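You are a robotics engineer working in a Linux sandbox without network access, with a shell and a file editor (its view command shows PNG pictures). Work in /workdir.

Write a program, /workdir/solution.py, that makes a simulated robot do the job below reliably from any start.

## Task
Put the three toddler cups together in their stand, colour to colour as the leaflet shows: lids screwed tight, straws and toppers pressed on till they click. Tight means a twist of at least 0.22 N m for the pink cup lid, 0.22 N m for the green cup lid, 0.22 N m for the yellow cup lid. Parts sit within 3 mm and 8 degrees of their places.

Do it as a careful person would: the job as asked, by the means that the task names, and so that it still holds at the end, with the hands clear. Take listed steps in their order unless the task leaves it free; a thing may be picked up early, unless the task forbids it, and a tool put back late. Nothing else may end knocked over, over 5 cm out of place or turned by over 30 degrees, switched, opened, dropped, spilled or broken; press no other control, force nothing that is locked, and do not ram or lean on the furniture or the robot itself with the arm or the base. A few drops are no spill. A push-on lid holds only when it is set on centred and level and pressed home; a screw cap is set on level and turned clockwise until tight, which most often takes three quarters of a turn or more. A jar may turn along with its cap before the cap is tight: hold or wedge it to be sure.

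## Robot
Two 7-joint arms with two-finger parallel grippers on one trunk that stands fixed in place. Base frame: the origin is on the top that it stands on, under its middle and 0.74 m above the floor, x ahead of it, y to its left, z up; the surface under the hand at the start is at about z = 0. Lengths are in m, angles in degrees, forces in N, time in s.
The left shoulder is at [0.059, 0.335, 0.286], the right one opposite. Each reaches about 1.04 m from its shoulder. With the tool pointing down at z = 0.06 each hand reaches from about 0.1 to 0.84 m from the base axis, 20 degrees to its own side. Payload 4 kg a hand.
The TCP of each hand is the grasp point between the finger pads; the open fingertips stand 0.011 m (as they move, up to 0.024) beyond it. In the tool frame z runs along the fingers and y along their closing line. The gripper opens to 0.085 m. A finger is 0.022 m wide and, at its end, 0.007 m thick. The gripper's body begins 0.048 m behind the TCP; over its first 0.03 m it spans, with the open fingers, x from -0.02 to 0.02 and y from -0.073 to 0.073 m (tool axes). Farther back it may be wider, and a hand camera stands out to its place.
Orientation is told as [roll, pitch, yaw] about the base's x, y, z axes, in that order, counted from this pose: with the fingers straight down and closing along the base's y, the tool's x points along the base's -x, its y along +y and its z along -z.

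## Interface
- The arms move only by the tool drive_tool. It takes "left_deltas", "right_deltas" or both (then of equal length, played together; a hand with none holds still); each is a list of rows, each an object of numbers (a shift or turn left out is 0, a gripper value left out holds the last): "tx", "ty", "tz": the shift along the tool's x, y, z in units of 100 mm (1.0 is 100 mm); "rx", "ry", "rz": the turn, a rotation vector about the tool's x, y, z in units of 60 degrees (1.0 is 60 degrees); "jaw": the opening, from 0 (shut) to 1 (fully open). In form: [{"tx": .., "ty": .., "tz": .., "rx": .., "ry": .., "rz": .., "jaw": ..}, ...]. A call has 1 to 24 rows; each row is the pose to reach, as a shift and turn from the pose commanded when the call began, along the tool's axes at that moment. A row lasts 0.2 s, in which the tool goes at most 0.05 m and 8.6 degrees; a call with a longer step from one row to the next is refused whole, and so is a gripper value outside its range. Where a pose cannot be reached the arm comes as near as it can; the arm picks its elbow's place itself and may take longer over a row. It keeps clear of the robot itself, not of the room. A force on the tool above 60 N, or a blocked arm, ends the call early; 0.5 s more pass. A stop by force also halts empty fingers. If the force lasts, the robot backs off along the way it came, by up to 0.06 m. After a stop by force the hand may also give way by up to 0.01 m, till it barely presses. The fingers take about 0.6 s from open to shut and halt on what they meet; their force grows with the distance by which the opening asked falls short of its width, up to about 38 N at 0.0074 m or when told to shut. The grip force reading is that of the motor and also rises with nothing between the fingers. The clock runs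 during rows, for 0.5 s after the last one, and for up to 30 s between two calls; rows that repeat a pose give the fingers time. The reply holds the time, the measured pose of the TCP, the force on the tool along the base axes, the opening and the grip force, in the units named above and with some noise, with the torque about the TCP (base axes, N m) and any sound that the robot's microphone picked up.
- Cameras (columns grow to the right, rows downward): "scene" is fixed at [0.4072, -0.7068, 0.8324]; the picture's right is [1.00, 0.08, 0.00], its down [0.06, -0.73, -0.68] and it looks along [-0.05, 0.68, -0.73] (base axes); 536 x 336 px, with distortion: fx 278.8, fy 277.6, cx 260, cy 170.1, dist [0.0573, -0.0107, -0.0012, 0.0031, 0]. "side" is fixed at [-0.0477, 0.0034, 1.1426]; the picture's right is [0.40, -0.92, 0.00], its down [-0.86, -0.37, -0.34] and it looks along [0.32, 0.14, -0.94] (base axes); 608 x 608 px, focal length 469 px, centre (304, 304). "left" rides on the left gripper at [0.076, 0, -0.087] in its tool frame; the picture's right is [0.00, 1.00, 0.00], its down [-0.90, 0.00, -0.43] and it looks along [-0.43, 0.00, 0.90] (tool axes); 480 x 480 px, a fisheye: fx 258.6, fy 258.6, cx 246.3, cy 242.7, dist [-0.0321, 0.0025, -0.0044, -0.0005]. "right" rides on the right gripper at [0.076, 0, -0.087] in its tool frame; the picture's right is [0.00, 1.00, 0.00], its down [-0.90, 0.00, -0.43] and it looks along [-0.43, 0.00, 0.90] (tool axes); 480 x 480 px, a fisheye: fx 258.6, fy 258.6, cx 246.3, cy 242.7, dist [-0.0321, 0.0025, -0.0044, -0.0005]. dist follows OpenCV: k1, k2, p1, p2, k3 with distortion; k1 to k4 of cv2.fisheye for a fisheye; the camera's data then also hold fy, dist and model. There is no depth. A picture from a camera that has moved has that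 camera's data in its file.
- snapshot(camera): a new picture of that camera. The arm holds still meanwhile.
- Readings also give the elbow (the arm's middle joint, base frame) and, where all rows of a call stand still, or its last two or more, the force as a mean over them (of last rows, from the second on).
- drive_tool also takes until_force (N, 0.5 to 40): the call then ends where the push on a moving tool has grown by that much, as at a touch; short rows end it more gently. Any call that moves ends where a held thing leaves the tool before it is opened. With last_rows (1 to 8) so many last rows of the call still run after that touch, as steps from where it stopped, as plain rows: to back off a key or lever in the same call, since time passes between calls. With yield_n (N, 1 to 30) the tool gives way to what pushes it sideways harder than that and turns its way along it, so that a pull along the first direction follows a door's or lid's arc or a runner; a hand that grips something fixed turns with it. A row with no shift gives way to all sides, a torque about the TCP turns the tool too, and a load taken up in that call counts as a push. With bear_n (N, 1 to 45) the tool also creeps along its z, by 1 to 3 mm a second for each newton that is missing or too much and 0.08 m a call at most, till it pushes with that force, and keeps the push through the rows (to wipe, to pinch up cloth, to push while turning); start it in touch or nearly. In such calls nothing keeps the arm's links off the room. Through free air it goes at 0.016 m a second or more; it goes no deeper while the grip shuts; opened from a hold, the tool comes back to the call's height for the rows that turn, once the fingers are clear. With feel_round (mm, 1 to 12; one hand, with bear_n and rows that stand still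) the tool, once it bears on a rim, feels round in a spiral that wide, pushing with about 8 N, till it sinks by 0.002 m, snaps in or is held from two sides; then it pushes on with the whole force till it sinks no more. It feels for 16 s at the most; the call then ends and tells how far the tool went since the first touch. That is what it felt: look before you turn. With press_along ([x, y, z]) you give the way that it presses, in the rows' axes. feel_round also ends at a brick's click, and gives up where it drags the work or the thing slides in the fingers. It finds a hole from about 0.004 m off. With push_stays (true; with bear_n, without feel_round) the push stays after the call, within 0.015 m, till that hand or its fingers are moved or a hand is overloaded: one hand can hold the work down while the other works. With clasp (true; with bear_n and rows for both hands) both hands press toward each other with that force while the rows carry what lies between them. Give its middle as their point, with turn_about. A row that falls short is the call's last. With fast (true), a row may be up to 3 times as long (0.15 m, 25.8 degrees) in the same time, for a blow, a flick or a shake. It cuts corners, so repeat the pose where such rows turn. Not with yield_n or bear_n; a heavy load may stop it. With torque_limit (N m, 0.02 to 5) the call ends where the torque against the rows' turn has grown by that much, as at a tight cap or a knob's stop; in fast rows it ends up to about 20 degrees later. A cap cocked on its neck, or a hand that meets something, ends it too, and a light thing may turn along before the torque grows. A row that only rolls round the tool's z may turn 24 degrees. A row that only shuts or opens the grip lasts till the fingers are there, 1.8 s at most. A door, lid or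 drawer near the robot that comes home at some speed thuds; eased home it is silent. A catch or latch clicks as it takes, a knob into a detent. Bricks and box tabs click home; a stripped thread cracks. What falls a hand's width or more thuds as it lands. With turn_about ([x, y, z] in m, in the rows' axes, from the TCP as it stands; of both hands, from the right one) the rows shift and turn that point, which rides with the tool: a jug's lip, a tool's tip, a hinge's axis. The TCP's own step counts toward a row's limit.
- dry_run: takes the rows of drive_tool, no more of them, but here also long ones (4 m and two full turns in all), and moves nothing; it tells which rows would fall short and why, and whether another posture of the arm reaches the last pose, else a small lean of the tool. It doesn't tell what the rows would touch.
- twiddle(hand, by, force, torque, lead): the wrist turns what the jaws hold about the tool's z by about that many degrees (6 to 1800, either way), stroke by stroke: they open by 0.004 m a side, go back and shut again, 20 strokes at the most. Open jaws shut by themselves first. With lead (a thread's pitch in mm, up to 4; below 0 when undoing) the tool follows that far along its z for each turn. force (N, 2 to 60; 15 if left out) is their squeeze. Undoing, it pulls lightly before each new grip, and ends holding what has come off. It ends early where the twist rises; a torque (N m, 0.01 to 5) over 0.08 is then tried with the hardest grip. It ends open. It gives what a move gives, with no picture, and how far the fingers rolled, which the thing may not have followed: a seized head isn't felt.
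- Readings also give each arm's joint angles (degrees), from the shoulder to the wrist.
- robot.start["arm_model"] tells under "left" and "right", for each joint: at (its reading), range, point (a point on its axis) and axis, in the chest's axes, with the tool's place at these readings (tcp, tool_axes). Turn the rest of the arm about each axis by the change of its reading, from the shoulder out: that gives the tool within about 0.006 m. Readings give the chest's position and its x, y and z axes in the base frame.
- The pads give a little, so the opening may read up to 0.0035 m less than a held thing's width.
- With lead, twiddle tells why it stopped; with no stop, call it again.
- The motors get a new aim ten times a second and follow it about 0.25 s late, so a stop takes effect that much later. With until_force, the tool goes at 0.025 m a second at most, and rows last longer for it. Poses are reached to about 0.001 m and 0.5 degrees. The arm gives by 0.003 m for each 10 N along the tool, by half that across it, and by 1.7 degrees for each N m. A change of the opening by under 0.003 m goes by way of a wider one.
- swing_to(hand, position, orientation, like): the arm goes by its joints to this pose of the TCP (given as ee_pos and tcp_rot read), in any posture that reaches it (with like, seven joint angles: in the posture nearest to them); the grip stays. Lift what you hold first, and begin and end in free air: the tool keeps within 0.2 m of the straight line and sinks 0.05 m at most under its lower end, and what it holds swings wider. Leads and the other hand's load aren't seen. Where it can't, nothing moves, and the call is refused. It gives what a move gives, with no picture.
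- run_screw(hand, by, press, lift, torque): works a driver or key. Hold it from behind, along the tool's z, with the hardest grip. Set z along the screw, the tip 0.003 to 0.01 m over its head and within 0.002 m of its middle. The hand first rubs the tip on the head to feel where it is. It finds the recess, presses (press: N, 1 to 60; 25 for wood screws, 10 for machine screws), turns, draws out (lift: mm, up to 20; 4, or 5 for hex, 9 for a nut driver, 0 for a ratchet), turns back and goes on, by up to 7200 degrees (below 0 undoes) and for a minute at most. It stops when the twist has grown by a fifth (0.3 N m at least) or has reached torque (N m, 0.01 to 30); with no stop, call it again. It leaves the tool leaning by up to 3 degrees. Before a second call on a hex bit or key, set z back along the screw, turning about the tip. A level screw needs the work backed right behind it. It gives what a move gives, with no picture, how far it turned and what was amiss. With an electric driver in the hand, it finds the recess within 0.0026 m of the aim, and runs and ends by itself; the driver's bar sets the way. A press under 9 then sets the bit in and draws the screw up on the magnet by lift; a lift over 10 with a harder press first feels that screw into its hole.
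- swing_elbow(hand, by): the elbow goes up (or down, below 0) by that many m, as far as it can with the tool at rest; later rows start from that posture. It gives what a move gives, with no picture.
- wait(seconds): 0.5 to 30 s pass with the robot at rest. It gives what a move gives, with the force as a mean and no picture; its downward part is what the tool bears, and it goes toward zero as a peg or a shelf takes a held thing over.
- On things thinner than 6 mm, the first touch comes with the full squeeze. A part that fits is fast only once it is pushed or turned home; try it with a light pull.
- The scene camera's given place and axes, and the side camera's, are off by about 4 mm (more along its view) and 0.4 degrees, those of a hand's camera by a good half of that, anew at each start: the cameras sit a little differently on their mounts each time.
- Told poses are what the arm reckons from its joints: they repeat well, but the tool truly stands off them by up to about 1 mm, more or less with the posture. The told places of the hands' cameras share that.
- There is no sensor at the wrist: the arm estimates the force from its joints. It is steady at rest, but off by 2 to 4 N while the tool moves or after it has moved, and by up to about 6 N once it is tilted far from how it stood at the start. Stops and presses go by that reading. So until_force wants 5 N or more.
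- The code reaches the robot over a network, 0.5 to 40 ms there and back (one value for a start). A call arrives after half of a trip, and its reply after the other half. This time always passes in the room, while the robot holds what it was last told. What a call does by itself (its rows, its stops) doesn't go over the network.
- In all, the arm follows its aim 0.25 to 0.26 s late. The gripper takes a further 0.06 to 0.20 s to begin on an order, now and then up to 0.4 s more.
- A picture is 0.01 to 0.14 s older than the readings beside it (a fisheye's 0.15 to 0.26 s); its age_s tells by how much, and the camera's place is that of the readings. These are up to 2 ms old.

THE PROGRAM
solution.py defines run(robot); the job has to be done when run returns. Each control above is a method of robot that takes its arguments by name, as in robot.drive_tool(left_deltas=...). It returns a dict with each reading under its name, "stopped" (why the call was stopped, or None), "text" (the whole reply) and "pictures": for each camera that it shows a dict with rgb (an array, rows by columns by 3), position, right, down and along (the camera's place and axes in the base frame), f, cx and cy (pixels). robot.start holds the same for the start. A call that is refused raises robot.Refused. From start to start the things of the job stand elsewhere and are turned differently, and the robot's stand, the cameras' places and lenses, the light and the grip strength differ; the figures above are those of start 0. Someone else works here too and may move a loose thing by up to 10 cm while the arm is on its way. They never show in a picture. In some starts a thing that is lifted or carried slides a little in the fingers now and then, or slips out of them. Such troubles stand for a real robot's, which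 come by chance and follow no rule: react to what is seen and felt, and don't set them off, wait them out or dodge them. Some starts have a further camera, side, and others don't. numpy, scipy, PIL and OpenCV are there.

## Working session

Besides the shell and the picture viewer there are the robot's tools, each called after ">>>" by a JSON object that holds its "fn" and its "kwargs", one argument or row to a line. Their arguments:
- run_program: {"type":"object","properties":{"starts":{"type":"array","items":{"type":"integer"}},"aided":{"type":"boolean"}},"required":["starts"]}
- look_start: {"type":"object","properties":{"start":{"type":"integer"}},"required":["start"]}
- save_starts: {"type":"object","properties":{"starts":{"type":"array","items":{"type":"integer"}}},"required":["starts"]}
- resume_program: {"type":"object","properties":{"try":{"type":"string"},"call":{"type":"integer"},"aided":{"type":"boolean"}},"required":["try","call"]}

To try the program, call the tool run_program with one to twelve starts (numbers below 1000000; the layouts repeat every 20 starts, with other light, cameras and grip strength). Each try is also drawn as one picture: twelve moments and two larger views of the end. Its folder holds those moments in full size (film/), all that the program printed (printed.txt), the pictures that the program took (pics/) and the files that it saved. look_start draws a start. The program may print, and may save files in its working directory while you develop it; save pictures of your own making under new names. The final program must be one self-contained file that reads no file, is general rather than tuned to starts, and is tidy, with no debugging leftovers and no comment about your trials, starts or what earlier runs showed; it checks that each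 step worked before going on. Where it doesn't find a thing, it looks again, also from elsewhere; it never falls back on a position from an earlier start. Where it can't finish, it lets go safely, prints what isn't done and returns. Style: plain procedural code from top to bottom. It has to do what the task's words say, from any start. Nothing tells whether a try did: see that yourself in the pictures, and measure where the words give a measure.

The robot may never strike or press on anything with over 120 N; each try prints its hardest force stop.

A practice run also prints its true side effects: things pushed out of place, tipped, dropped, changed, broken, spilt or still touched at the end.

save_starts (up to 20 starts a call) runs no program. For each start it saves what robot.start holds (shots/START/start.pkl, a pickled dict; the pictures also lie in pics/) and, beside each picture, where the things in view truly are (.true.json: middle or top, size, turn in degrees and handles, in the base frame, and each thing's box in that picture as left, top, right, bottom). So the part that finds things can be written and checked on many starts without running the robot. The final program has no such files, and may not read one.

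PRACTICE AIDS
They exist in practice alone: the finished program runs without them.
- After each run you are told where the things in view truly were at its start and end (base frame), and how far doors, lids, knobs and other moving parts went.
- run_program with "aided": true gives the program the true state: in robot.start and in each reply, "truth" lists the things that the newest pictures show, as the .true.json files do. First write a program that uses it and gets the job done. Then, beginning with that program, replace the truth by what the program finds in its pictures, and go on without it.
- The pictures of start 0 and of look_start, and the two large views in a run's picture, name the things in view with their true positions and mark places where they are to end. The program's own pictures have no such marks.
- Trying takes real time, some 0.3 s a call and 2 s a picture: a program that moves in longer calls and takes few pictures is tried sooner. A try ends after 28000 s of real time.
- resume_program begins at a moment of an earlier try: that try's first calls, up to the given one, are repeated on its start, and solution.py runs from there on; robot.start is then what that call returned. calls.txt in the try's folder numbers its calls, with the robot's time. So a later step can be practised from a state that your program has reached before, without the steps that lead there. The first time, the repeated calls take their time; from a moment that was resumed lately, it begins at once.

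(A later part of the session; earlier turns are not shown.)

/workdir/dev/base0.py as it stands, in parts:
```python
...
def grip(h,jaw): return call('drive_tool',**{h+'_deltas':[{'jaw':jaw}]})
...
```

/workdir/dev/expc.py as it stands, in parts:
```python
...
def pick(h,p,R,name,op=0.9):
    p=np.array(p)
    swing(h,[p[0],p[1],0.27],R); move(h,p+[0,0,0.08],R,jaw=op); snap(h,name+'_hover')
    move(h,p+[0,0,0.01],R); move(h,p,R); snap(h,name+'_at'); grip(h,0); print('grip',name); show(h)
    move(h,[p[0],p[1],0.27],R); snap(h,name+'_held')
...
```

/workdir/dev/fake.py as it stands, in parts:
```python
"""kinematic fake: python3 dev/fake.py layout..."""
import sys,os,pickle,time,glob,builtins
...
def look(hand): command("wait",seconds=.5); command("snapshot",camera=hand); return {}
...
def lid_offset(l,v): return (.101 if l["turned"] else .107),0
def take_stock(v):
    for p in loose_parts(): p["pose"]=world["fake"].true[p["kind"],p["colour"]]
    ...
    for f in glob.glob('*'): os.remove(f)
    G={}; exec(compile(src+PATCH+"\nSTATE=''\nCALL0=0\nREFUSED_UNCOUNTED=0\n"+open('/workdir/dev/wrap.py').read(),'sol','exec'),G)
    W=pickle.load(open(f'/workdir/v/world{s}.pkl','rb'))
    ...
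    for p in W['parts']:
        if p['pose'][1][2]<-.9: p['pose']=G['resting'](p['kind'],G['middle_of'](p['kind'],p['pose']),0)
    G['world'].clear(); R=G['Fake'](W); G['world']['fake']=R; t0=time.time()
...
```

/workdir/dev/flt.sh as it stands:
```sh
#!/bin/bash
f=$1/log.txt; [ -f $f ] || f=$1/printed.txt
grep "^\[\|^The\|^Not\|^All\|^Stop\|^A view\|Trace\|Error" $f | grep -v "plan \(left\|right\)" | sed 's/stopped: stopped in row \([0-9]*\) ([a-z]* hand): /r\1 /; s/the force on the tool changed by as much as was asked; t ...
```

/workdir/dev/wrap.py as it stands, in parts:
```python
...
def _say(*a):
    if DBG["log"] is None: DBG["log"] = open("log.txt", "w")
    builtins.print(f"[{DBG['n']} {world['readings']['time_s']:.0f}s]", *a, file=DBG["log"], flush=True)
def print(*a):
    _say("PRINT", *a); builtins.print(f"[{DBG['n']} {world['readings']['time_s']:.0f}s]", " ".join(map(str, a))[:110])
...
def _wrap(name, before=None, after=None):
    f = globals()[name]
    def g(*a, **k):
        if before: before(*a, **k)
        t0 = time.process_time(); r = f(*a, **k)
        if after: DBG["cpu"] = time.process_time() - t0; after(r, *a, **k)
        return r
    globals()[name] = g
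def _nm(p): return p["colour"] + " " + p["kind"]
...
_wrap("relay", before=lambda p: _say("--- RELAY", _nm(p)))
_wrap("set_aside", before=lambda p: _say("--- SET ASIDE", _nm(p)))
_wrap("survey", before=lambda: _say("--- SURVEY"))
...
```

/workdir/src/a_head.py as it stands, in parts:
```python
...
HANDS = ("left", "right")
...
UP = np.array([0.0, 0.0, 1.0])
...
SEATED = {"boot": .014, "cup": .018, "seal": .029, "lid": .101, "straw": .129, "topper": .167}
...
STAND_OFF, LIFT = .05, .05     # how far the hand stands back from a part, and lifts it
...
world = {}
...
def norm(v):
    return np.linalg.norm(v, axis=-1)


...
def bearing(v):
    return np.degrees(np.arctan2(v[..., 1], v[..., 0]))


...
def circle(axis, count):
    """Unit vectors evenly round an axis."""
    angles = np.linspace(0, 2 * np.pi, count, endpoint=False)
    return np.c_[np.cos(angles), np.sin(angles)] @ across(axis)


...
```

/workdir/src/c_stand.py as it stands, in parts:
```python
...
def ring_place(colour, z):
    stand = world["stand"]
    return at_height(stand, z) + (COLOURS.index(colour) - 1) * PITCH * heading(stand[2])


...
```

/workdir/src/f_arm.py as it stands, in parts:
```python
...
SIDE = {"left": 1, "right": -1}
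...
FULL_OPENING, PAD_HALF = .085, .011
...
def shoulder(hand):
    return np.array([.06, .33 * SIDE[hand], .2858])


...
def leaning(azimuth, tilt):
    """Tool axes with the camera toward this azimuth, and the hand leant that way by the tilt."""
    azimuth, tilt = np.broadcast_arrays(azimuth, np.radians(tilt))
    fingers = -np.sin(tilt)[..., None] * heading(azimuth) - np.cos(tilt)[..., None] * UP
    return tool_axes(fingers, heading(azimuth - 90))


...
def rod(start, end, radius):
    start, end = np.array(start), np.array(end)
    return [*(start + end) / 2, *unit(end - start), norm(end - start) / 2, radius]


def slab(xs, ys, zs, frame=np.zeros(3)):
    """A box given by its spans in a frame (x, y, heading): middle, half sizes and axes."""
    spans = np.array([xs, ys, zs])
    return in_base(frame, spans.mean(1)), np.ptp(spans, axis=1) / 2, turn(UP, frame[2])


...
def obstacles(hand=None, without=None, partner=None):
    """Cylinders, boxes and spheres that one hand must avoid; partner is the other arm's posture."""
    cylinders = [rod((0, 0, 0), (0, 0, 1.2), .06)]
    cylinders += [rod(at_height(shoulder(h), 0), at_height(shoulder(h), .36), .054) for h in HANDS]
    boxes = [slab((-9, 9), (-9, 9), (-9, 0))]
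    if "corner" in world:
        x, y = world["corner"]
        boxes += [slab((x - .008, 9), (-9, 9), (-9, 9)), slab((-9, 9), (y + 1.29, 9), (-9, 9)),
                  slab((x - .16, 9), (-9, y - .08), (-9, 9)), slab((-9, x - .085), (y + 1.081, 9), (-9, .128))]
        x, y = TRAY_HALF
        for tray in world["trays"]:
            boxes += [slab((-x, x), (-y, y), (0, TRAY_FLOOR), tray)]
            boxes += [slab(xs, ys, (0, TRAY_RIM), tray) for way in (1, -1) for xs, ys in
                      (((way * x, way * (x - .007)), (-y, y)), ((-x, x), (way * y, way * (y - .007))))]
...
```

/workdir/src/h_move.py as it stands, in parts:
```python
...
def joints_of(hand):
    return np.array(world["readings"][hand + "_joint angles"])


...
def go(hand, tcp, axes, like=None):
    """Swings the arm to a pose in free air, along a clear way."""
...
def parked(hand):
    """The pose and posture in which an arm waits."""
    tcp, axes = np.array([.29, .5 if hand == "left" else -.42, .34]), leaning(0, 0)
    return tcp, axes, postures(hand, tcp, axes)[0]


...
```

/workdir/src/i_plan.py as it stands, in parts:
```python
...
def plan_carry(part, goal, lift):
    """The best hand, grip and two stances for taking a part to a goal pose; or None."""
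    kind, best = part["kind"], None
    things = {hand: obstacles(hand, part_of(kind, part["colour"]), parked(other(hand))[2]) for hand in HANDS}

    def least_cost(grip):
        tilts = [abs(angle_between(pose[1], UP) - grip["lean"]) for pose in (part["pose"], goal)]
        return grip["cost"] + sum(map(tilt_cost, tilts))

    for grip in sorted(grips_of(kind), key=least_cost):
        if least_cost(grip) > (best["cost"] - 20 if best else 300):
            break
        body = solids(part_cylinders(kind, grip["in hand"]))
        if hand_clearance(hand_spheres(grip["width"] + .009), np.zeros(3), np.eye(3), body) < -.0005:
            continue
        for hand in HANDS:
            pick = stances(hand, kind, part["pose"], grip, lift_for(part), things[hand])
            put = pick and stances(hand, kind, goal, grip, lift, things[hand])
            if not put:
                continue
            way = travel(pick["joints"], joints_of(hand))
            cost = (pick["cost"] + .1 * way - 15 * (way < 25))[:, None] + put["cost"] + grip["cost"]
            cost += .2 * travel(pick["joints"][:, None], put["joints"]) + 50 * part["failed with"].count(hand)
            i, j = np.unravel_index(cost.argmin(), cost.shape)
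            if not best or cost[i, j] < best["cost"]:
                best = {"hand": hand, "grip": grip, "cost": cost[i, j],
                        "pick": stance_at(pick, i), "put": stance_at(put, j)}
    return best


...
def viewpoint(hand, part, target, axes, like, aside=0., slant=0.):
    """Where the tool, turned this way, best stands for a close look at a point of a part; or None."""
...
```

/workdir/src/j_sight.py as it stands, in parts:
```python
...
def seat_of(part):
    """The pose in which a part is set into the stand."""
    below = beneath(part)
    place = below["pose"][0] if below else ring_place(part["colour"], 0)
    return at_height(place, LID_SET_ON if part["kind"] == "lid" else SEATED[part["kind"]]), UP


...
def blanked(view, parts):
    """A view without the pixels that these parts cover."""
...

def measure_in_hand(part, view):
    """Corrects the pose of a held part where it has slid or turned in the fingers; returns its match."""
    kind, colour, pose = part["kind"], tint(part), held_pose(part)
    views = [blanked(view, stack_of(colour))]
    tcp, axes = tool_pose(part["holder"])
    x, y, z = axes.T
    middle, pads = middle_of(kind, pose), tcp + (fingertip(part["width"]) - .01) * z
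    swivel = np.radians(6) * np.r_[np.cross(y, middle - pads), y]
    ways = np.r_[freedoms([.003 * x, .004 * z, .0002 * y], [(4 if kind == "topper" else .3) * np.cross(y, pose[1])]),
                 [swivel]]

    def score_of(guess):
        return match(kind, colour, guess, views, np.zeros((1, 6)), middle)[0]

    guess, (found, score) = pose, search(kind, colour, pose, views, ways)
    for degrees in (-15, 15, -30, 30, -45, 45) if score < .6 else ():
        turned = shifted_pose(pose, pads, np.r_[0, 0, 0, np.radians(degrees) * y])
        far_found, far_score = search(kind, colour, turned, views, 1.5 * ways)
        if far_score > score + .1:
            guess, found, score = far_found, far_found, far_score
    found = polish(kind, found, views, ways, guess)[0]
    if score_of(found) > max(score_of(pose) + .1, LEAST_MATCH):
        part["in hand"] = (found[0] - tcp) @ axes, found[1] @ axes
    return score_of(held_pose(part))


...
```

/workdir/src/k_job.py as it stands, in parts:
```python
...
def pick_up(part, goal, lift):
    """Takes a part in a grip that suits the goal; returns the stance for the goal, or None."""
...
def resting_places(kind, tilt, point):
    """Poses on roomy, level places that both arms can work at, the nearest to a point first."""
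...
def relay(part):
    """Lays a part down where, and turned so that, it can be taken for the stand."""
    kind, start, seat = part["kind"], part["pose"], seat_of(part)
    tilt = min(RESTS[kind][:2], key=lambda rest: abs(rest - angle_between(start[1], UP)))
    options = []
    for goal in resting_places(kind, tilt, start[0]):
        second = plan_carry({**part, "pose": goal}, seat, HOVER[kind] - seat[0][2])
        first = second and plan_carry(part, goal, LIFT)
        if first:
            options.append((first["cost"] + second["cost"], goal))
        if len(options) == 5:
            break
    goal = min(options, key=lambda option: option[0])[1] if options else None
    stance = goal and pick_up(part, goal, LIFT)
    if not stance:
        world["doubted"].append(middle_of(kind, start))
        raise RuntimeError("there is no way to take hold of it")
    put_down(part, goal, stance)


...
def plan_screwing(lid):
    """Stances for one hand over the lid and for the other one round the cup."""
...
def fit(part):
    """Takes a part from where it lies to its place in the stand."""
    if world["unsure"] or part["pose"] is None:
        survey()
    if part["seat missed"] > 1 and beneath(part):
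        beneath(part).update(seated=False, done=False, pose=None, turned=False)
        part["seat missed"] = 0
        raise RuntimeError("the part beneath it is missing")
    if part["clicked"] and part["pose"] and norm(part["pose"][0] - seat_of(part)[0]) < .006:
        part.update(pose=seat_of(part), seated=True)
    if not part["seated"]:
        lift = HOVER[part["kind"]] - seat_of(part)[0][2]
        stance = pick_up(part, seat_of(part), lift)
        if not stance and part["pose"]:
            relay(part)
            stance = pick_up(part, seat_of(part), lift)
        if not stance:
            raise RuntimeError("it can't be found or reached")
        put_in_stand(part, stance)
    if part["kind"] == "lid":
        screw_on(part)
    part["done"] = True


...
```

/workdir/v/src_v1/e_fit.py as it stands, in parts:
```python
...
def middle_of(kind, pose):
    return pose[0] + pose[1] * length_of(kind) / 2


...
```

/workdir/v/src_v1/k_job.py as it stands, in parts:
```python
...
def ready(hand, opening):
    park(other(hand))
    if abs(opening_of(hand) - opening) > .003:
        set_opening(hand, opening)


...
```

```bash
cd /workdir && cat > dev/x4.py <<'EOF'
import json,cv2,numpy as np,sys
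ims=[]
for s in (5,12,6,2):
    d=f'shots/{s}/pics/'; c=json.load(open(d+'000_scene.json')); im=cv2.imread(d+'000_scene.png'); im=cv2.resize(im,None,fx=1.5,fy=1.5,interpolation=cv2.INTER_CUBIC)
    R=np.array([c['right'],c['down'],c['along']]); K=np.array([[c['f'],0,c['cx']],[0,c.get('fy',c['f']),c['cy']],[0,0,1]])
    for z in np.arange(0,.7,.1):
        P=np.array([[.06*np.cos(a),.06*np.sin(a),z] for a in np.linspace(0,6.28,16)])
        uv=cv2.projectPoints((P-c['position'])@R.T,np.zeros(3),np.zeros(3),K,np.array(c.get('dist',[0]*5)))[0][:,0]*1.5
        for u in uv:
            if abs(u).max()<3000: cv2.circle(im,tuple(int(x) for x in u),1,(0,255,0),-1)
    ims.append(cv2.resize(im,(804,504)))
cv2.imwrite('v/a.png',np.vstack([np.hstack(ims[:2]),np.hstack(ims[2:])]))
EOF
python3 dev/x4.py; cat v/fake{8,9,10,11}.txt
```

```text
--- layout 8
[680 960s] All three cups are together.
    sim 960s swing 361s calls 680 cpu 52s
--- layout 9cat: v/fake10.txt: No such file or directory
cat: v/fake11.txt: No such file or directory
```

View /workdir/v/a.png

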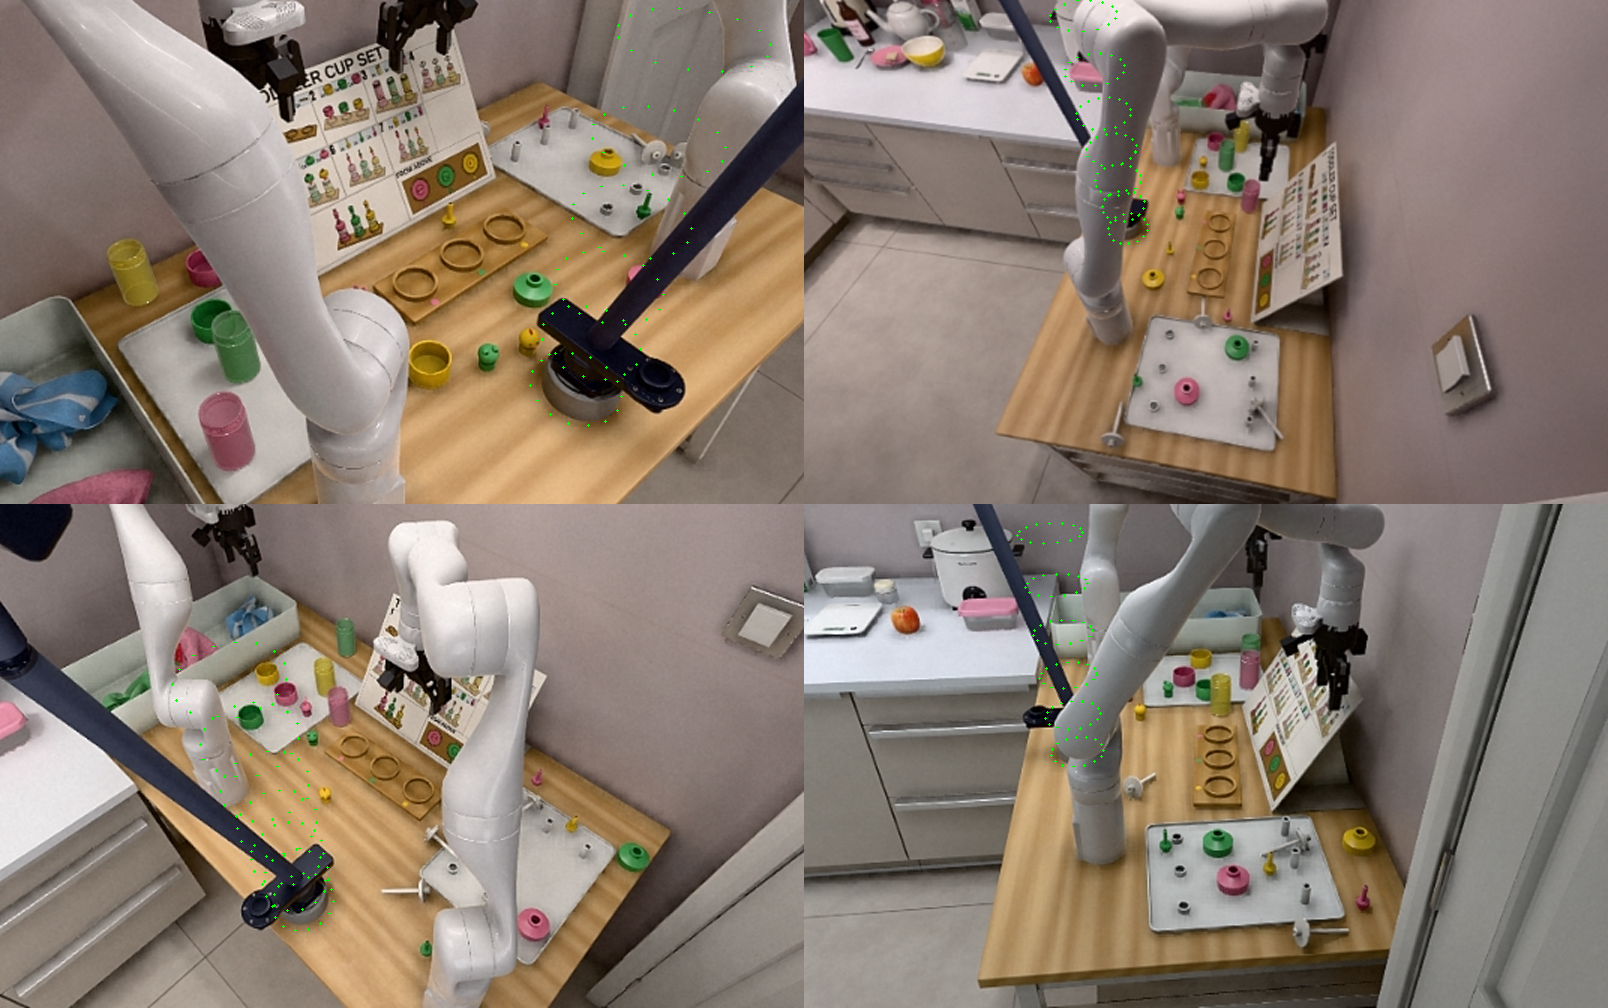

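```bash
cd /workdir && cat > dev/x5.py <<'EOF'
import json,cv2,numpy as np,sys
def cam(s):
    c=json.load(open(f'shots/{s}/pics/000_scene.json')); R=np.array([c['right'],c['down'],c['along']]); K=np.array([[c['f'],0,c['cx']],[0,c.get('fy',c['f']),c['cy']],[0,0,1]]); return np.array(c['position']),R,K,np.array(c.get('dist',[0]*5))
def ray(s,u,v):
    p,R,K,d=cam(s); n=cv2.undistortPoints(np.array([[[u/1.5,v/1.5]]]),K,d)[0,0]; r=np.r_[n,1]@R; return p,r/np.linalg.norm(r)
def tri(L):
    A=sum(np.eye(3)-np.outer(r,r) for p,r in L); b=sum((np.eye(3)-np.outer(r,r))@p for p,r in L); return np.linalg.solve(A,b)
def ony0(s,u,v): p,r=ray(s,u,v); return p-r*p[1]/r[1]
print('foot',tri([ray(5,600,340),ray(6,290,376),ray(2,271,208)]))
print('front',tri([ray(5,548,312),ray(6,325,352),ray(12,338,205)]))
print('back',tri([ray(5,682,385),ray(6,245,412),ray(2,222,213)]))
for a in ((5,795,105),(6,20,146),(6,150,260),(2,186,6),(12,205,5),(12,280,135)): print(a,ony0(*a))
ims=[]
for s in (5,12,6,2,0,1,3,4):
    p,R,K,d=cam(s); im=cv2.resize(cv2.imread(f'shots/{s}/pics/000_scene.png'),None,fx=1.5,fy=1.5,interpolation=cv2.INTER_CUBIC)
    A=np.linspace(0,6.28,16); P=[[.055*np.cos(a),.055*np.sin(a),z] for a in A for z in (0,.06)]
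    P+=[[x,y,z] for x in np.linspace(-.125,.055,10) for y in (-.03,.03) for z in (.07,.12)]
    P+=[[-.04-.235*(z-.1)+.025*np.cos(a),.025*np.sin(a),z] for a in A for z in np.arange(.15,.9,.1)]
    uv=cv2.projectPoints((np.array(P)-p)@R.T,np.zeros(3),np.zeros(3),K,d)[0][:,0]*1.5
    for u in uv:
        if abs(u).max()<3000: cv2.circle(im,tuple(int(x) for x in u),1,(0,255,0),-1)
    ims.append(cv2.resize(im,(804,504)))
cv2.imwrite('v/a.png',np.vstack([np.hstack(ims[:2]),np.hstack(ims[2:4])]))
EOF
python3 dev/x5.py
```

```text
foot [-5.30974595e-03  1.31952346e-05  1.07549610e-01]
front [0.06204251 0.00052972 0.10550116]
back [-0.10768693 -0.00640074  0.11358928]
(5, 795, 105) [-0.09601632  0.          0.47782182]
(6, 20, 146) [-1.51485668e-01 -5.55111512e-17  7.30091003e-01]
(6, 150, 260) [-1.15128012e-01  5.55111512e-17  5.55779728e-01]
(2, 186, 6) [-0.10280428  0.          0.54291504]
(12, 205, 5) [-1.40739899e-01 -1.11022302e-16  6.04630079e-01]
(12, 280, 135) [-0.06241987  0.          0.33244343]
```

```bash
cd /workdir && pkill -f fake.py; pkill -f "for s in 7"; python3 - <<'EOF'
import re
def sub(f,a,b):
    s=open(f).read(); assert s.count(a)==1,(f,a,s.count(a)); open(f,'w').write(s.replace(a,b))
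sub('src/f_arm.py','''    cylinders = [rod((0, 0, 0), (0, 0, 1.2), .06)]
''','''    cylinders = [rod((0, 0, 0), (0, 0, .1), .056), rod((-.003, 0, .1), (-.2, 0, .94), .03)]
''')
sub('src/f_arm.py','''    boxes = [slab((-9, 9), (-9, 9), (-9, 0))]
''','''    boxes = [slab((-9, 9), (-9, 9), (-9, 0)), slab((-.125, .072), (-.035, .035), (.06, .127))]
''')
sub('src/i_plan.py','''            cost = (pick["cost"] + .1 * way - 15 * (way < 25))[:, None] + put["cost"] + grip["cost"]
''','''            beyond = max(0, -SIDE[hand] * part["pose"][0][1] - .15)
            cost = (pick["cost"] + .1 * way - 15 * (way < 25) + 400 * beyond)[:, None] + put["cost"] + grip["cost"]
''')
sub('src/k_job.py','''    options = []
    for goal in resting_places(kind, tilt, start[0]):
''','''    options = []
    for goal in resting_places(kind, tilt, start[0]) if plan_carry(part, start, LIFT) else ():
''')
sub('src/k_job.py','''        stance = pick_up(part, seat_of(part), lift)
        if not stance and part["pose"]:
            relay(part)
            stance = pick_up(part, seat_of(part), lift)
''','''        stance = pick_up(part, seat_of(part), lift)
        for remedy in (inspect, relay):
            if not stance and part["pose"]:
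                remedy(part)
                stance = pick_up(part, seat_of(part), lift)
''')
sub('src/j_sight.py','''def measure_in_hand(part, view):''','''def inspect(part):
    """Finds a loose part anew in close views from several sides."""
    middle = middle_of(part["kind"], part["pose"])
    hand, views = "left" if middle[1] > 0 else "right", []
    ready(hand, FULL_OPENING)
    for azimuth, slant in ((0, 0), (70, 25), (-70, 25), (120, 25), (-120, 25)):
        axes = leaning(bearing(middle - shoulder(hand)) + azimuth, 0)
        spot = len(views) < 3 and viewpoint(hand, part, middle, axes, joints_of(hand), slant=slant)
        if spot:
            go(hand, *spot)
            views.append(look(hand))
    if views:
        part["pose"] = None
        find_parts([blanked(view, world["parts"]) for view in views], [part], middle)


def measure_in_hand(part, view):''')
sub('dev/fake.py','def take_stock(v):','''def blanked(v,p): return v
def find_parts(v,missing,near=None):
    for p in missing: p["pose"]=world["fake"].true[p["kind"],p["colour"]]
def take_stock(v):''')
sub('dev/fake.py',"        if p['pose'][1][2]<-.9:","        if p['pose'][1][2]<-.9 or (s==6 and p['kind']=='straw'):")
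sub('dev/wrap.py','_wrap("set_aside"','_wrap("inspect", before=lambda p: _say("--- INSPECT", _nm(p)))\n_wrap("set_aside"')
EOF
cat > dev/x6.py <<'EOF'
exec(open('dev/load.py').read())
for s in map(int,sys.argv[1:]):
    world.clear(); world.update(pickle.load(open(f'v/world{s}.pkl','rb')))
    world['readings']={**{h+'_width':.07 for h in HANDS},**{h+'_joint angles':parked(h)[2] for h in HANDS}}
    out=[]; t0=time.time()
    for p in world['parts']: p.update({'seated':False,'holder':None,'hand':'right','failed with':[]})
    for p in world['parts'][:12]:
        k=p['kind']; p.update(pose=(ring_place(p['colour'],SEATED[k]+.004*(k=='lid')),UP),seated=True)
        if k=='lid':
            try: P=plan_screwing(p); a=P['holding']['in hand'][1]; out.append(f"{P['hand'][0]}{P['cost']:.0f} lean{np.degrees(np.arctan2(a[0],-a[2])):.0f} j7={P['over']['joints'][6]:.0f} {P['beside']['joints'].round().astype(int)}")
            except RuntimeError as e: out.append('NONE')
    print(s,f'{time.time()-t0:.0f}s',' | '.join(out),flush=True)
EOF
export OMP_NUM_THREADS=1 OPENBLAS_NUM_THREADS=1; python3 dev/x6.py 5 12 15 19 2 3 13 1 14 9 > v/o1.txt & python3 dev/x6.py 0 4 6 7 8 10 11 16 17 18 > v/o2.txt; wait; cat v/o1.txt v/o2.txt
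```

```text
5 24s r75 lean-60 j7=-30 [  5  52   0 123 -63  62  -6] | r76 lean-45 j7=-22 [ 90  45   0 109  55  56  30] | r87 lean-45 j7=-25 [ 91  48   0 100  61  54  40]
12 27s r75 lean-60 j7=-29 [  6  52   0 122 -63  63  -6] | r76 lean-45 j7=-22 [ 90  46   0 108  55  57  31] | r88 lean-45 j7=-25 [91 48  0 99 61 54 41]
15 21s r76 lean-60 j7=-27 [  6  52   0 119 -62  64  -9] | r77 lean-45 j7=-20 [ 88  46   0 108  56  56  32] | r84 lean-45 j7=-23 [90 48  0 99 62 53 42]
19 31s r93 lean-45 j7=-28 [ 91  42   0 121  60  52  21] | r77 lean-45 j7=-18 [ 90  48   0 102  53  59  35] | r97 lean-60 j7=-33 [ 78  63 -30  92  86  88  28]
2 20s r84 lean-45 j7=-37 [ 83  40   0 131  87  45  13] | r73 lean-45 j7=-29 [ 87  44   0 113  71  48  32] | r86 lean-45 j7=-31 [ 88  47   0 105  77  44  41]
3 22s r83 lean-60 j7=-26 [ 13  52   0 120 -69  63  -8] | r116 lean-45 j7=-38 [ 75  48 -30 112  76  71  22] | l112 lean-60 j7=1 [ -8  52   0 125 -36  63  -2]
13 16s r72 lean-45 j7=-23 [ 85  42   0 120  65  50  23] | r72 lean-45 j7=-28 [ 85  44   0 112  72  48  32] | r85 lean-45 j7=-13 [86 51  0 91 61 54 49]
1 20s r119 lean-45 j7=61 [ 30  66 -60  95  32  92 -43] | l117 lean-60 j7=31 [ 33  53   0 114 -86  60 -15] | r74 lean-60 j7=-31 [-14  54   0 108 -41  73 -13]
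14 21s r75 lean-60 j7=-24 [-33  52   0 125 -41  62  -2] | l136 lean-60 j7=-10 [ 79  61 -30  99  85  88  22] | r81 lean-45 j7=-34 [ 87  43   0 117  49  57  22]
9 20s r75 lean-60 j7=-21 [-30  52   0 119 -42  66  -7] | l127 lean-60 j7=-6 [ 74  61 -30 100  88  86  23] | r73 lean-45 j7=-27 [ 85  40   0 127  68  49  17]
0 25s r73 lean-60 j7=-19 [-20  54   0 107 -35  75 -12] | r91 lean-60 j7=-30 [ 81  52   0 128  69  60   0] | r72 lean-45 j7=-20 [ 74  41   0 124  77  47  20]
4 28s r79 lean-45 j7=-32 [ 86  44   0 114  49  58  24] | l128 lean-60 j7=-8 [ 74  60 -30 103  89  86  21] | r73 lean-60 j7=-33 [-18  54   0 107 -37  75 -13]
6 23s r73 lean-60 j7=-32 [-15  54   0 107 -40  74 -13] | r102 lean-45 j7=-26 [ 77  39   0 135  82  45   8] | r71 lean-45 j7=-19 [ 80  43   0 117  66  50  27]
7 20s r79 lean-60 j7=-13 [-13  52   0 120 -58  64  -8] | r75 lean-45 j7=-23 [ 79  41   0 126  73  47  18] | r70 lean-45 j7=-30 [ 83  42   0 119  78  46  27]
8 23s r75 lean-60 j7=-22 [-31  52   0 120 -41  66  -6] | r127 lean-45 j7=-35 [ 79  39   0 135  66  47   7] | r74 lean-45 j7=-26 [ 83  40   0 128  71  48  16]
10 26s r78 lean-60 j7=-14 [-18  53   0 114 -52  68 -12] | l119 lean-60 j7=5 [89 57  0 96 64 69 28] | r73 lean-45 j7=-23 [ 86  43   0 118  62  52  25]
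11 16s r84 lean-60 j7=-16 [-14  52   0 126 -60  61  -2] | r71 lean-45 j7=-24 [ 81  41   0 126  71  48  18] | r70 lean-45 j7=-29 [ 81  43   0 118  80  45  27]
16 20s r74 lean-60 j7=-20 [-16  53   0 114 -40  70 -10] | r94 lean-45 j7=-32 [ 79  41   0 126  60  51  17] | r71 lean-45 j7=-20 [ 82  43   0 118  66  50  26]
17 17s r78 lean-60 j7=-14 [-22  54   0 109 -47  71 -15] | r115 lean-45 j7=-41 [ 69  39   0 137  92  45   6] | r72 lean-45 j7=-17 [ 75  42   0 119  72  48  25]
18 20s r82 lean-60 j7=-33 [-16  54   0 109 -39  73 -12] | r111 lean-45 j7=-28 [ 80  39   0 137  81  45   5] | r72 lean-45 j7=-22 [ 83  42   0 119  65  50  24]
```

```bash
cd /workdir && (nohup sh -c 'for s in 5 12 2 3 6 9 13 17 10 11 14 15 16 18 19; do OMP_NUM_THREADS=1 OPENBLAS_NUM_THREADS=1 timeout 400 python3 dev/fake.py $s > v/fake$s.txt 2>&1; done' >/dev/null 2>&1 &) ; dev/flt.sh runs/016_start0 150 | grep -n "FIT\|in hand\|seated\|insert" | sed -n 1,200p | cut -c1-150 | tail -75; ls runs/016_start0 | grep world | tr '\n' ' '
```

```text
147:[576 893s] seated green lid True score 0.96 [0.3464 0.1496 0.105 ] off ring [-1.2  1.5] err [-0.6  0.6 -1.5] tilt 0.0/0
149:[581 911s] seated green lid True score 0.95 [0.3462 0.1492 0.105 ] off ring [-1.3  1.1] err [-0.8  0.2 -1.5] tilt 0.0/0
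156:[623 979s] === FIT yellow lid try 1 (array([ 0.2146, -0.0312,  0.0185]), array([0., 0., 1.]))
160:[646 1010s] in hand score 0.84 w 0.0578  [0. 0. 0.] 0.0 no truth
161:[646 1010s] seated yellow seal True score 0.94 [0.3657 0.0506 0.029 ] off ring [-4.1  0. ] err [-0.3  0.6 -0.8] tilt 0.0/0
162:[650 1014s] in hand score 0.85 w 0.0578  [0. 0. 0.] 0.0 no truth
163:[650 1014s] seated yellow seal True score 0.92 [0.3656 0.0506 0.029 ] off ring [-4.1  0. ] err [-0.4  0.6 -0.8] tilt 0.0/0
165:[658 1024s] insert True foot [0.365  0.0507 0.1075] F [-0.1, 0.6, 1.7]
167:[663 1031s] seated yellow lid True score 0.85 [0.3656 0.0504 0.105 ] off ring [-4.1 -0.2] no truth
169:[667 1038s] seated yellow lid True score 0.86 [0.3657 0.0504 0.105 ] off ring [-4.1 -0.1] no truth
177:[734 1133s] === FIT green lid try 2 (array([0.3462, 0.1492, 0.1235]), array([0., 0., 1.]))
179:[738 1146s] seated green lid True score 0.65 [0.3502 0.1488 0.105 ] off ring [2.6 0.8] err [ 3.2 -0.2  3.5] tilt 0.0/0
186:[782 1214s] === FIT green lid try 3 (array([0.3502, 0.1488, 0.1235]), array([0., 0., 1.]))
188:[786 1220s] seated green lid True score 0.67 [0.3512 0.1504 0.105 ] off ring [3.6 2.4] err [2.2 0.4 3.5] tilt 0.0/0
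195:[830 1287s] === FIT green lid try 4 (array([0.3512, 0.1504, 0.1235]), array([0., 0., 1.]))
197:[835 1294s] seated green lid True score 0.64 [0.3524 0.1513 0.105 ] off ring [4.8 3.3] err [3.4 1.3 3.5] tilt 0.0/0
204:[879 1361s] === FIT green lid try 5 (array([0.3524, 0.1513, 0.1235]), array([0., 0., 1.]))
206:[884 1368s] seated green lid True score 0.68 [0.3522 0.1499 0.105 ] off ring [4.6 1.9] err [ 3.2 -0.1  3.5] tilt 0.0/0
213:[928 1435s] === FIT green lid try 6 (array([0.3522, 0.1499, 0.1235]), array([0., 0., 1.]))
215:[932 1440s] seated green lid True score 0.66 [0.3523 0.1517 0.105 ] off ring [4.8 3.6] err [4.3 1.7 3.5] tilt 0.0/0
222:[976 1507s] === FIT pink straw try 1 (array([ 0.5826, -0.2399,  0.026 ]), array([0., 0., 1.]))
226:[1002 1547s] in hand score 0.48 w 0.0079  [0. 0. 0.] 0.0 err [-0.9  0.1  0.3] tilt 0.2/0
227:[1002 1547s] seated pink lid True score 0.92 [0.3319 0.2491 0.101 ] off ring [6.5 3.5] err [-0.1  1.1 -0.5] tilt 0.0/0
228:[1005 1550s] in hand score 0.28 w 0.0079  [0. 0. 0.] 0.0 err [-0.5  0.5  0. ] tilt 0.2/0
229:[1005 1550s] seated pink lid True score 0.91 [0.3318 0.249  0.101 ] off ring [6.4 3.5] err [-0.2  1.  -0.5] tilt 0.0/0
231:[1013 1561s] insert True foot [0.3316 0.2489 0.129 ] F [0.4, 1.2, 0.0]
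232:[1018 1565s] seated pink straw True score 0.53 [0.3309 0.2489 0.129 ] off ring [5.5 3.3] err [-1.1 -0.1 -0. ] tilt 0.0/0
233:[1018 1565s] === FIT yellow straw try 1 (array([ 0.4295, -0.3252,  0.03  ]), array([0., 0., 1.]))
237:[1041 1592s] in hand score 0.35 w 0.0079  [0. 0. 0.] 0.0 no truth
238:[1041 1592s] seated yellow lid True score 0.91 [0.3662 0.0499 0.101 ] off ring [-3.6 -0.6] no truth
240:[1050 1601s] in hand score 0.43 w 0.0079  [0. 0. 0.] 0.0 no truth
241:[1055 1609s] === FIT yellow straw try 2 (array([ 0.2199, -0.0001,  0.0258]), array([0., 0., 1.]))
245:[1077 1633s] in hand score 0.31 w 0.0079  [0. 0. 0.] 0.0 no truth
246:[1077 1633s] seated yellow lid True score 0.91 [0.3659 0.0498 0.101 ] off ring [-3.8 -0.7] no truth
248:[1086 1642s] in hand score 0.44 w 0.0079  [0. 0. 0.] 0.0 no truth
249:[1091 1649s] === FIT yellow straw try 3 (array([0.2192, 0.0003, 0.0266]), array([0.0003, 0.0055, 1.    ]))
253:[1113 1673s] in hand score 0.34 w 0.0079  [0. 0. 0.] 0.0 no truth
254:[1113 1673s] seated yellow lid True score 0.91 [0.3658 0.0499 0.101 ] off ring [-3.9 -0.7] no truth
256:[1122 1682s] in hand score 0.37 w 0.0079  [0. 0. 0.] 0.0 no truth
257:[1127 1690s] === FIT yellow straw try 4 (array([0.2197, 0.0001, 0.0262]), array([-0.0034, -0.0009,  1.    ]))
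261:[1149 1714s] in hand score 0.35 w 0.0079  [0. 0. 0.] 0.0 no truth
262:[1149 1714s] seated yellow lid True score 0.90 [0.3658 0.0499 0.101 ] off ring [-3.9 -0.6] no truth
264:[1158 1723s] in hand score 0.39 w 0.0079  [0. 0. 0.] 0.0 no truth
265:[1163 1730s] === FIT yellow straw try 5 (array([ 0.2197, -0.0002,  0.0265]), array([0., 0., 1.]))
269:[1185 1754s] in hand score 0.33 w 0.0079  [0. 0. 0.] 0.0 no truth
270:[1185 1754s] seated yellow lid True score 0.93 [0.3663 0.0501 0.101 ] off ring [-3.5 -0.5] no truth
272:[1194 1763s] in hand score 0.39 w 0.0079  [0. 0. 0.] 0.0 no truth
273:[1199 1771s] === FIT yellow straw try 6 (array([ 0.2199, -0.0001,  0.026 ]), array([-0.0012, -0.0021,  1.    ]))
277:[1221 1795s] in hand score 0.36 w 0.0079  [0. 0. 0.] 0.0 no truth
278:[1221 1795s] seated yellow lid True score 0.90 [0.3658 0.0498 0.101 ] off ring [-3.9 -0.7] no truth
280:[1230 1804s] in hand score 0.40 w 0.0079  [0. 0. 0.] 0.0 no truth
281:[1235 1812s] === FIT pink topper try 1 (array([0.4638, 0.586 , 0.024 ]), array([0., 0., 1.]))
285:[1259 1845s] in hand score 0.85 w 0.0271  [0. 0. 0.] 0.0 err [-0.9  0.6 -7.9] tilt 0.1/0
286:[1259 1845s] seated pink straw False score 0.25 [0.3309 0.2489 0.129 ] off ring [5.5 3.3] err [-1.1 -0.1 -0. ] tilt 0.0/0
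288:[1263 1850s] in hand score 0.82 w 0.0271  [0. 0. 0.] 0.0 err [-0.3  0.6 -8.9] tilt 0.1/0
289:[1268 1858s] === FIT pink topper try 2 (array([0.2002, 0.1199, 0.0204]), array([0.0012, 0.0012, 1.    ]))
293:[1292 1890s] in hand score 0.87 w 0.0271  [0. 0. 0.] 0.0 err [-0.5  0.5 -8.6] tilt 0.1/0
294:[1292 1890s] seated pink straw False score 0.22 [0.3309 0.2489 0.129 ] off ring [5.5 3.3] err [-1.1 -0.1 -0. ] tilt 0.0/0
296:[1296 1895s] in hand score 0.86 w 0.0271  [0. 0. 0.] 0.0 err [-0.8  0.3 -8.6] tilt 0.1/0
297:[1301 1903s] === FIT pink topper try 3 (array([0.1994, 0.1197, 0.0201]), array([0., 0., 1.]))
301:[1324 1927s] in hand score 0.86 w 0.0271  [0. 0. 0.] 0.0 err [-0.7 -0.2 -8.5] tilt 0.2/0
302:[1324 1927s] seated pink straw False score 0.21 [0.3309 0.2489 0.129 ] off ring [5.5 3.3] err [-1.1 -0.1 -0. ] tilt 0.0/0
304:[1328 1932s] in hand score 0.85 w 0.0271  [0. 0. 0.] 0.0 err [-0.6  0.3 -8.3] tilt 0.1/0
305:[1333 1940s] === FIT pink topper try 4 (array([0.1998, 0.1202, 0.0207]), array([0., 0., 1.]))
309:[1356 1964s] in hand score 0.89 w 0.0271  [0. 0. 0.] 0.0 err [-0.5  0.6 -8.7] tilt 0.2/0
310:[1356 1964s] seated pink straw False score 0.16 [0.3309 0.2489 0.129 ] off ring [5.5 3.3] err [-1.1 -0.1 -0. ] tilt 0.0/0
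312:[1360 1969s] in hand score 0.87 w 0.0271  [0. 0. 0.] 0.0 err [-0.1  0.6 -9. ] tilt 0.1/0
313:[1365 1977s] === FIT pink topper try 5 (array([0.2009, 0.12  , 0.0202]), array([-0.0035, -0.0017,  1.    ]))
317:[1388 2001s] in hand score 0.89 w 0.0271  [0. 0. 0.] 0.0 err [-0.6  0.4 -8.4] tilt 0.3/0
318:[1388 2001s] seated pink straw False score 0.19 [0.3309 0.2489 0.129 ] off ring [5.5 3.3] err [-1.1 -0.1 -0. ] tilt 0.0/0
320:[1392 2006s] in hand score 0.88 w 0.0271  [0. 0. 0.] 0.0 err [-0.7  0.4 -8.2] tilt 0.3/0
321:[1397 2013s] === FIT pink topper try 6 (array([0.1998, 0.12  , 0.0202]), array([0.0017, 0.    , 1.    ]))
325:[1420 2037s] in hand score 0.86 w 0.0271  [0. 0. 0.] 0.0 err [-1.   0.6 -8. ] tilt 0.2/0
326:[1420 2037s] seated pink straw False score 0.20 [0.3309 0.2489 0.129 ] off ring [5.5 3.3] err [-1.1 -0.1 -0. ] tilt 0.0/0
328:[1424 2042s] in hand score 0.86 w 0.0271  [0. 0. 0.] 0.0 err [-0.9  0.1 -8.3] tilt 0.2/0
world_0062_fit.pkl world_0084_put.pkl world_0102_fit.pkl world_0122_put.pkl world_0144_fit.pkl world_0162_put.pkl world_0180_fit.pkl world_0202_put.pkl world_0223_fit.pkl world_0244_put.pkl world_0266_fit.pkl world_0285_put.pkl world_0305_fit.pkl world_0325_put.pkl world_0346_fit.pkl world_0368_put.pkl world_0390_fit.pkl world_0408_put.pkl world_0428_fit.pkl world_0446_put.pkl world_0467_screw.pkl world_0536_fit.pkl world_0555_put.pkl world_0576_screw.pkl world_0623_fit.pkl world_0643_put.pkl world_0663_screw.pkl world_0734_fit.pkl world_0734_screw.pkl world_0782_fit.pkl world_0782_screw.pkl world_0830_fit.pkl world_0830_screw.pkl world_0879_fit.pkl world_0879_screw.pkl world_0928_fit.pkl world_0928_screw.pkl world_0976_fit.pkl world_0997_put.pkl world_1018_fit.pkl world_1037_put.pkl world_1055_fit.pkl world_1073_put.pkl world_1091_fit.pkl world_1109_put.pkl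 world_1127_fit.pkl world_1145_put.pkl world_1163_fit.pkl world_1181_put.pkl world_1199_fit.pkl world_1217_put.pkl world_1235_fit.pkl world_1256_put.pkl world_1268_fit.pkl world_1289_put.pkl world_1301_fit.pkl world_1321_put.pkl world_1333_fit.pkl world_1353_put.pkl world_1365_fit.pkl world_1385_put.pkl world_1397_fit.pkl world_1417_put.pkl world_1431_end.pkl 
```

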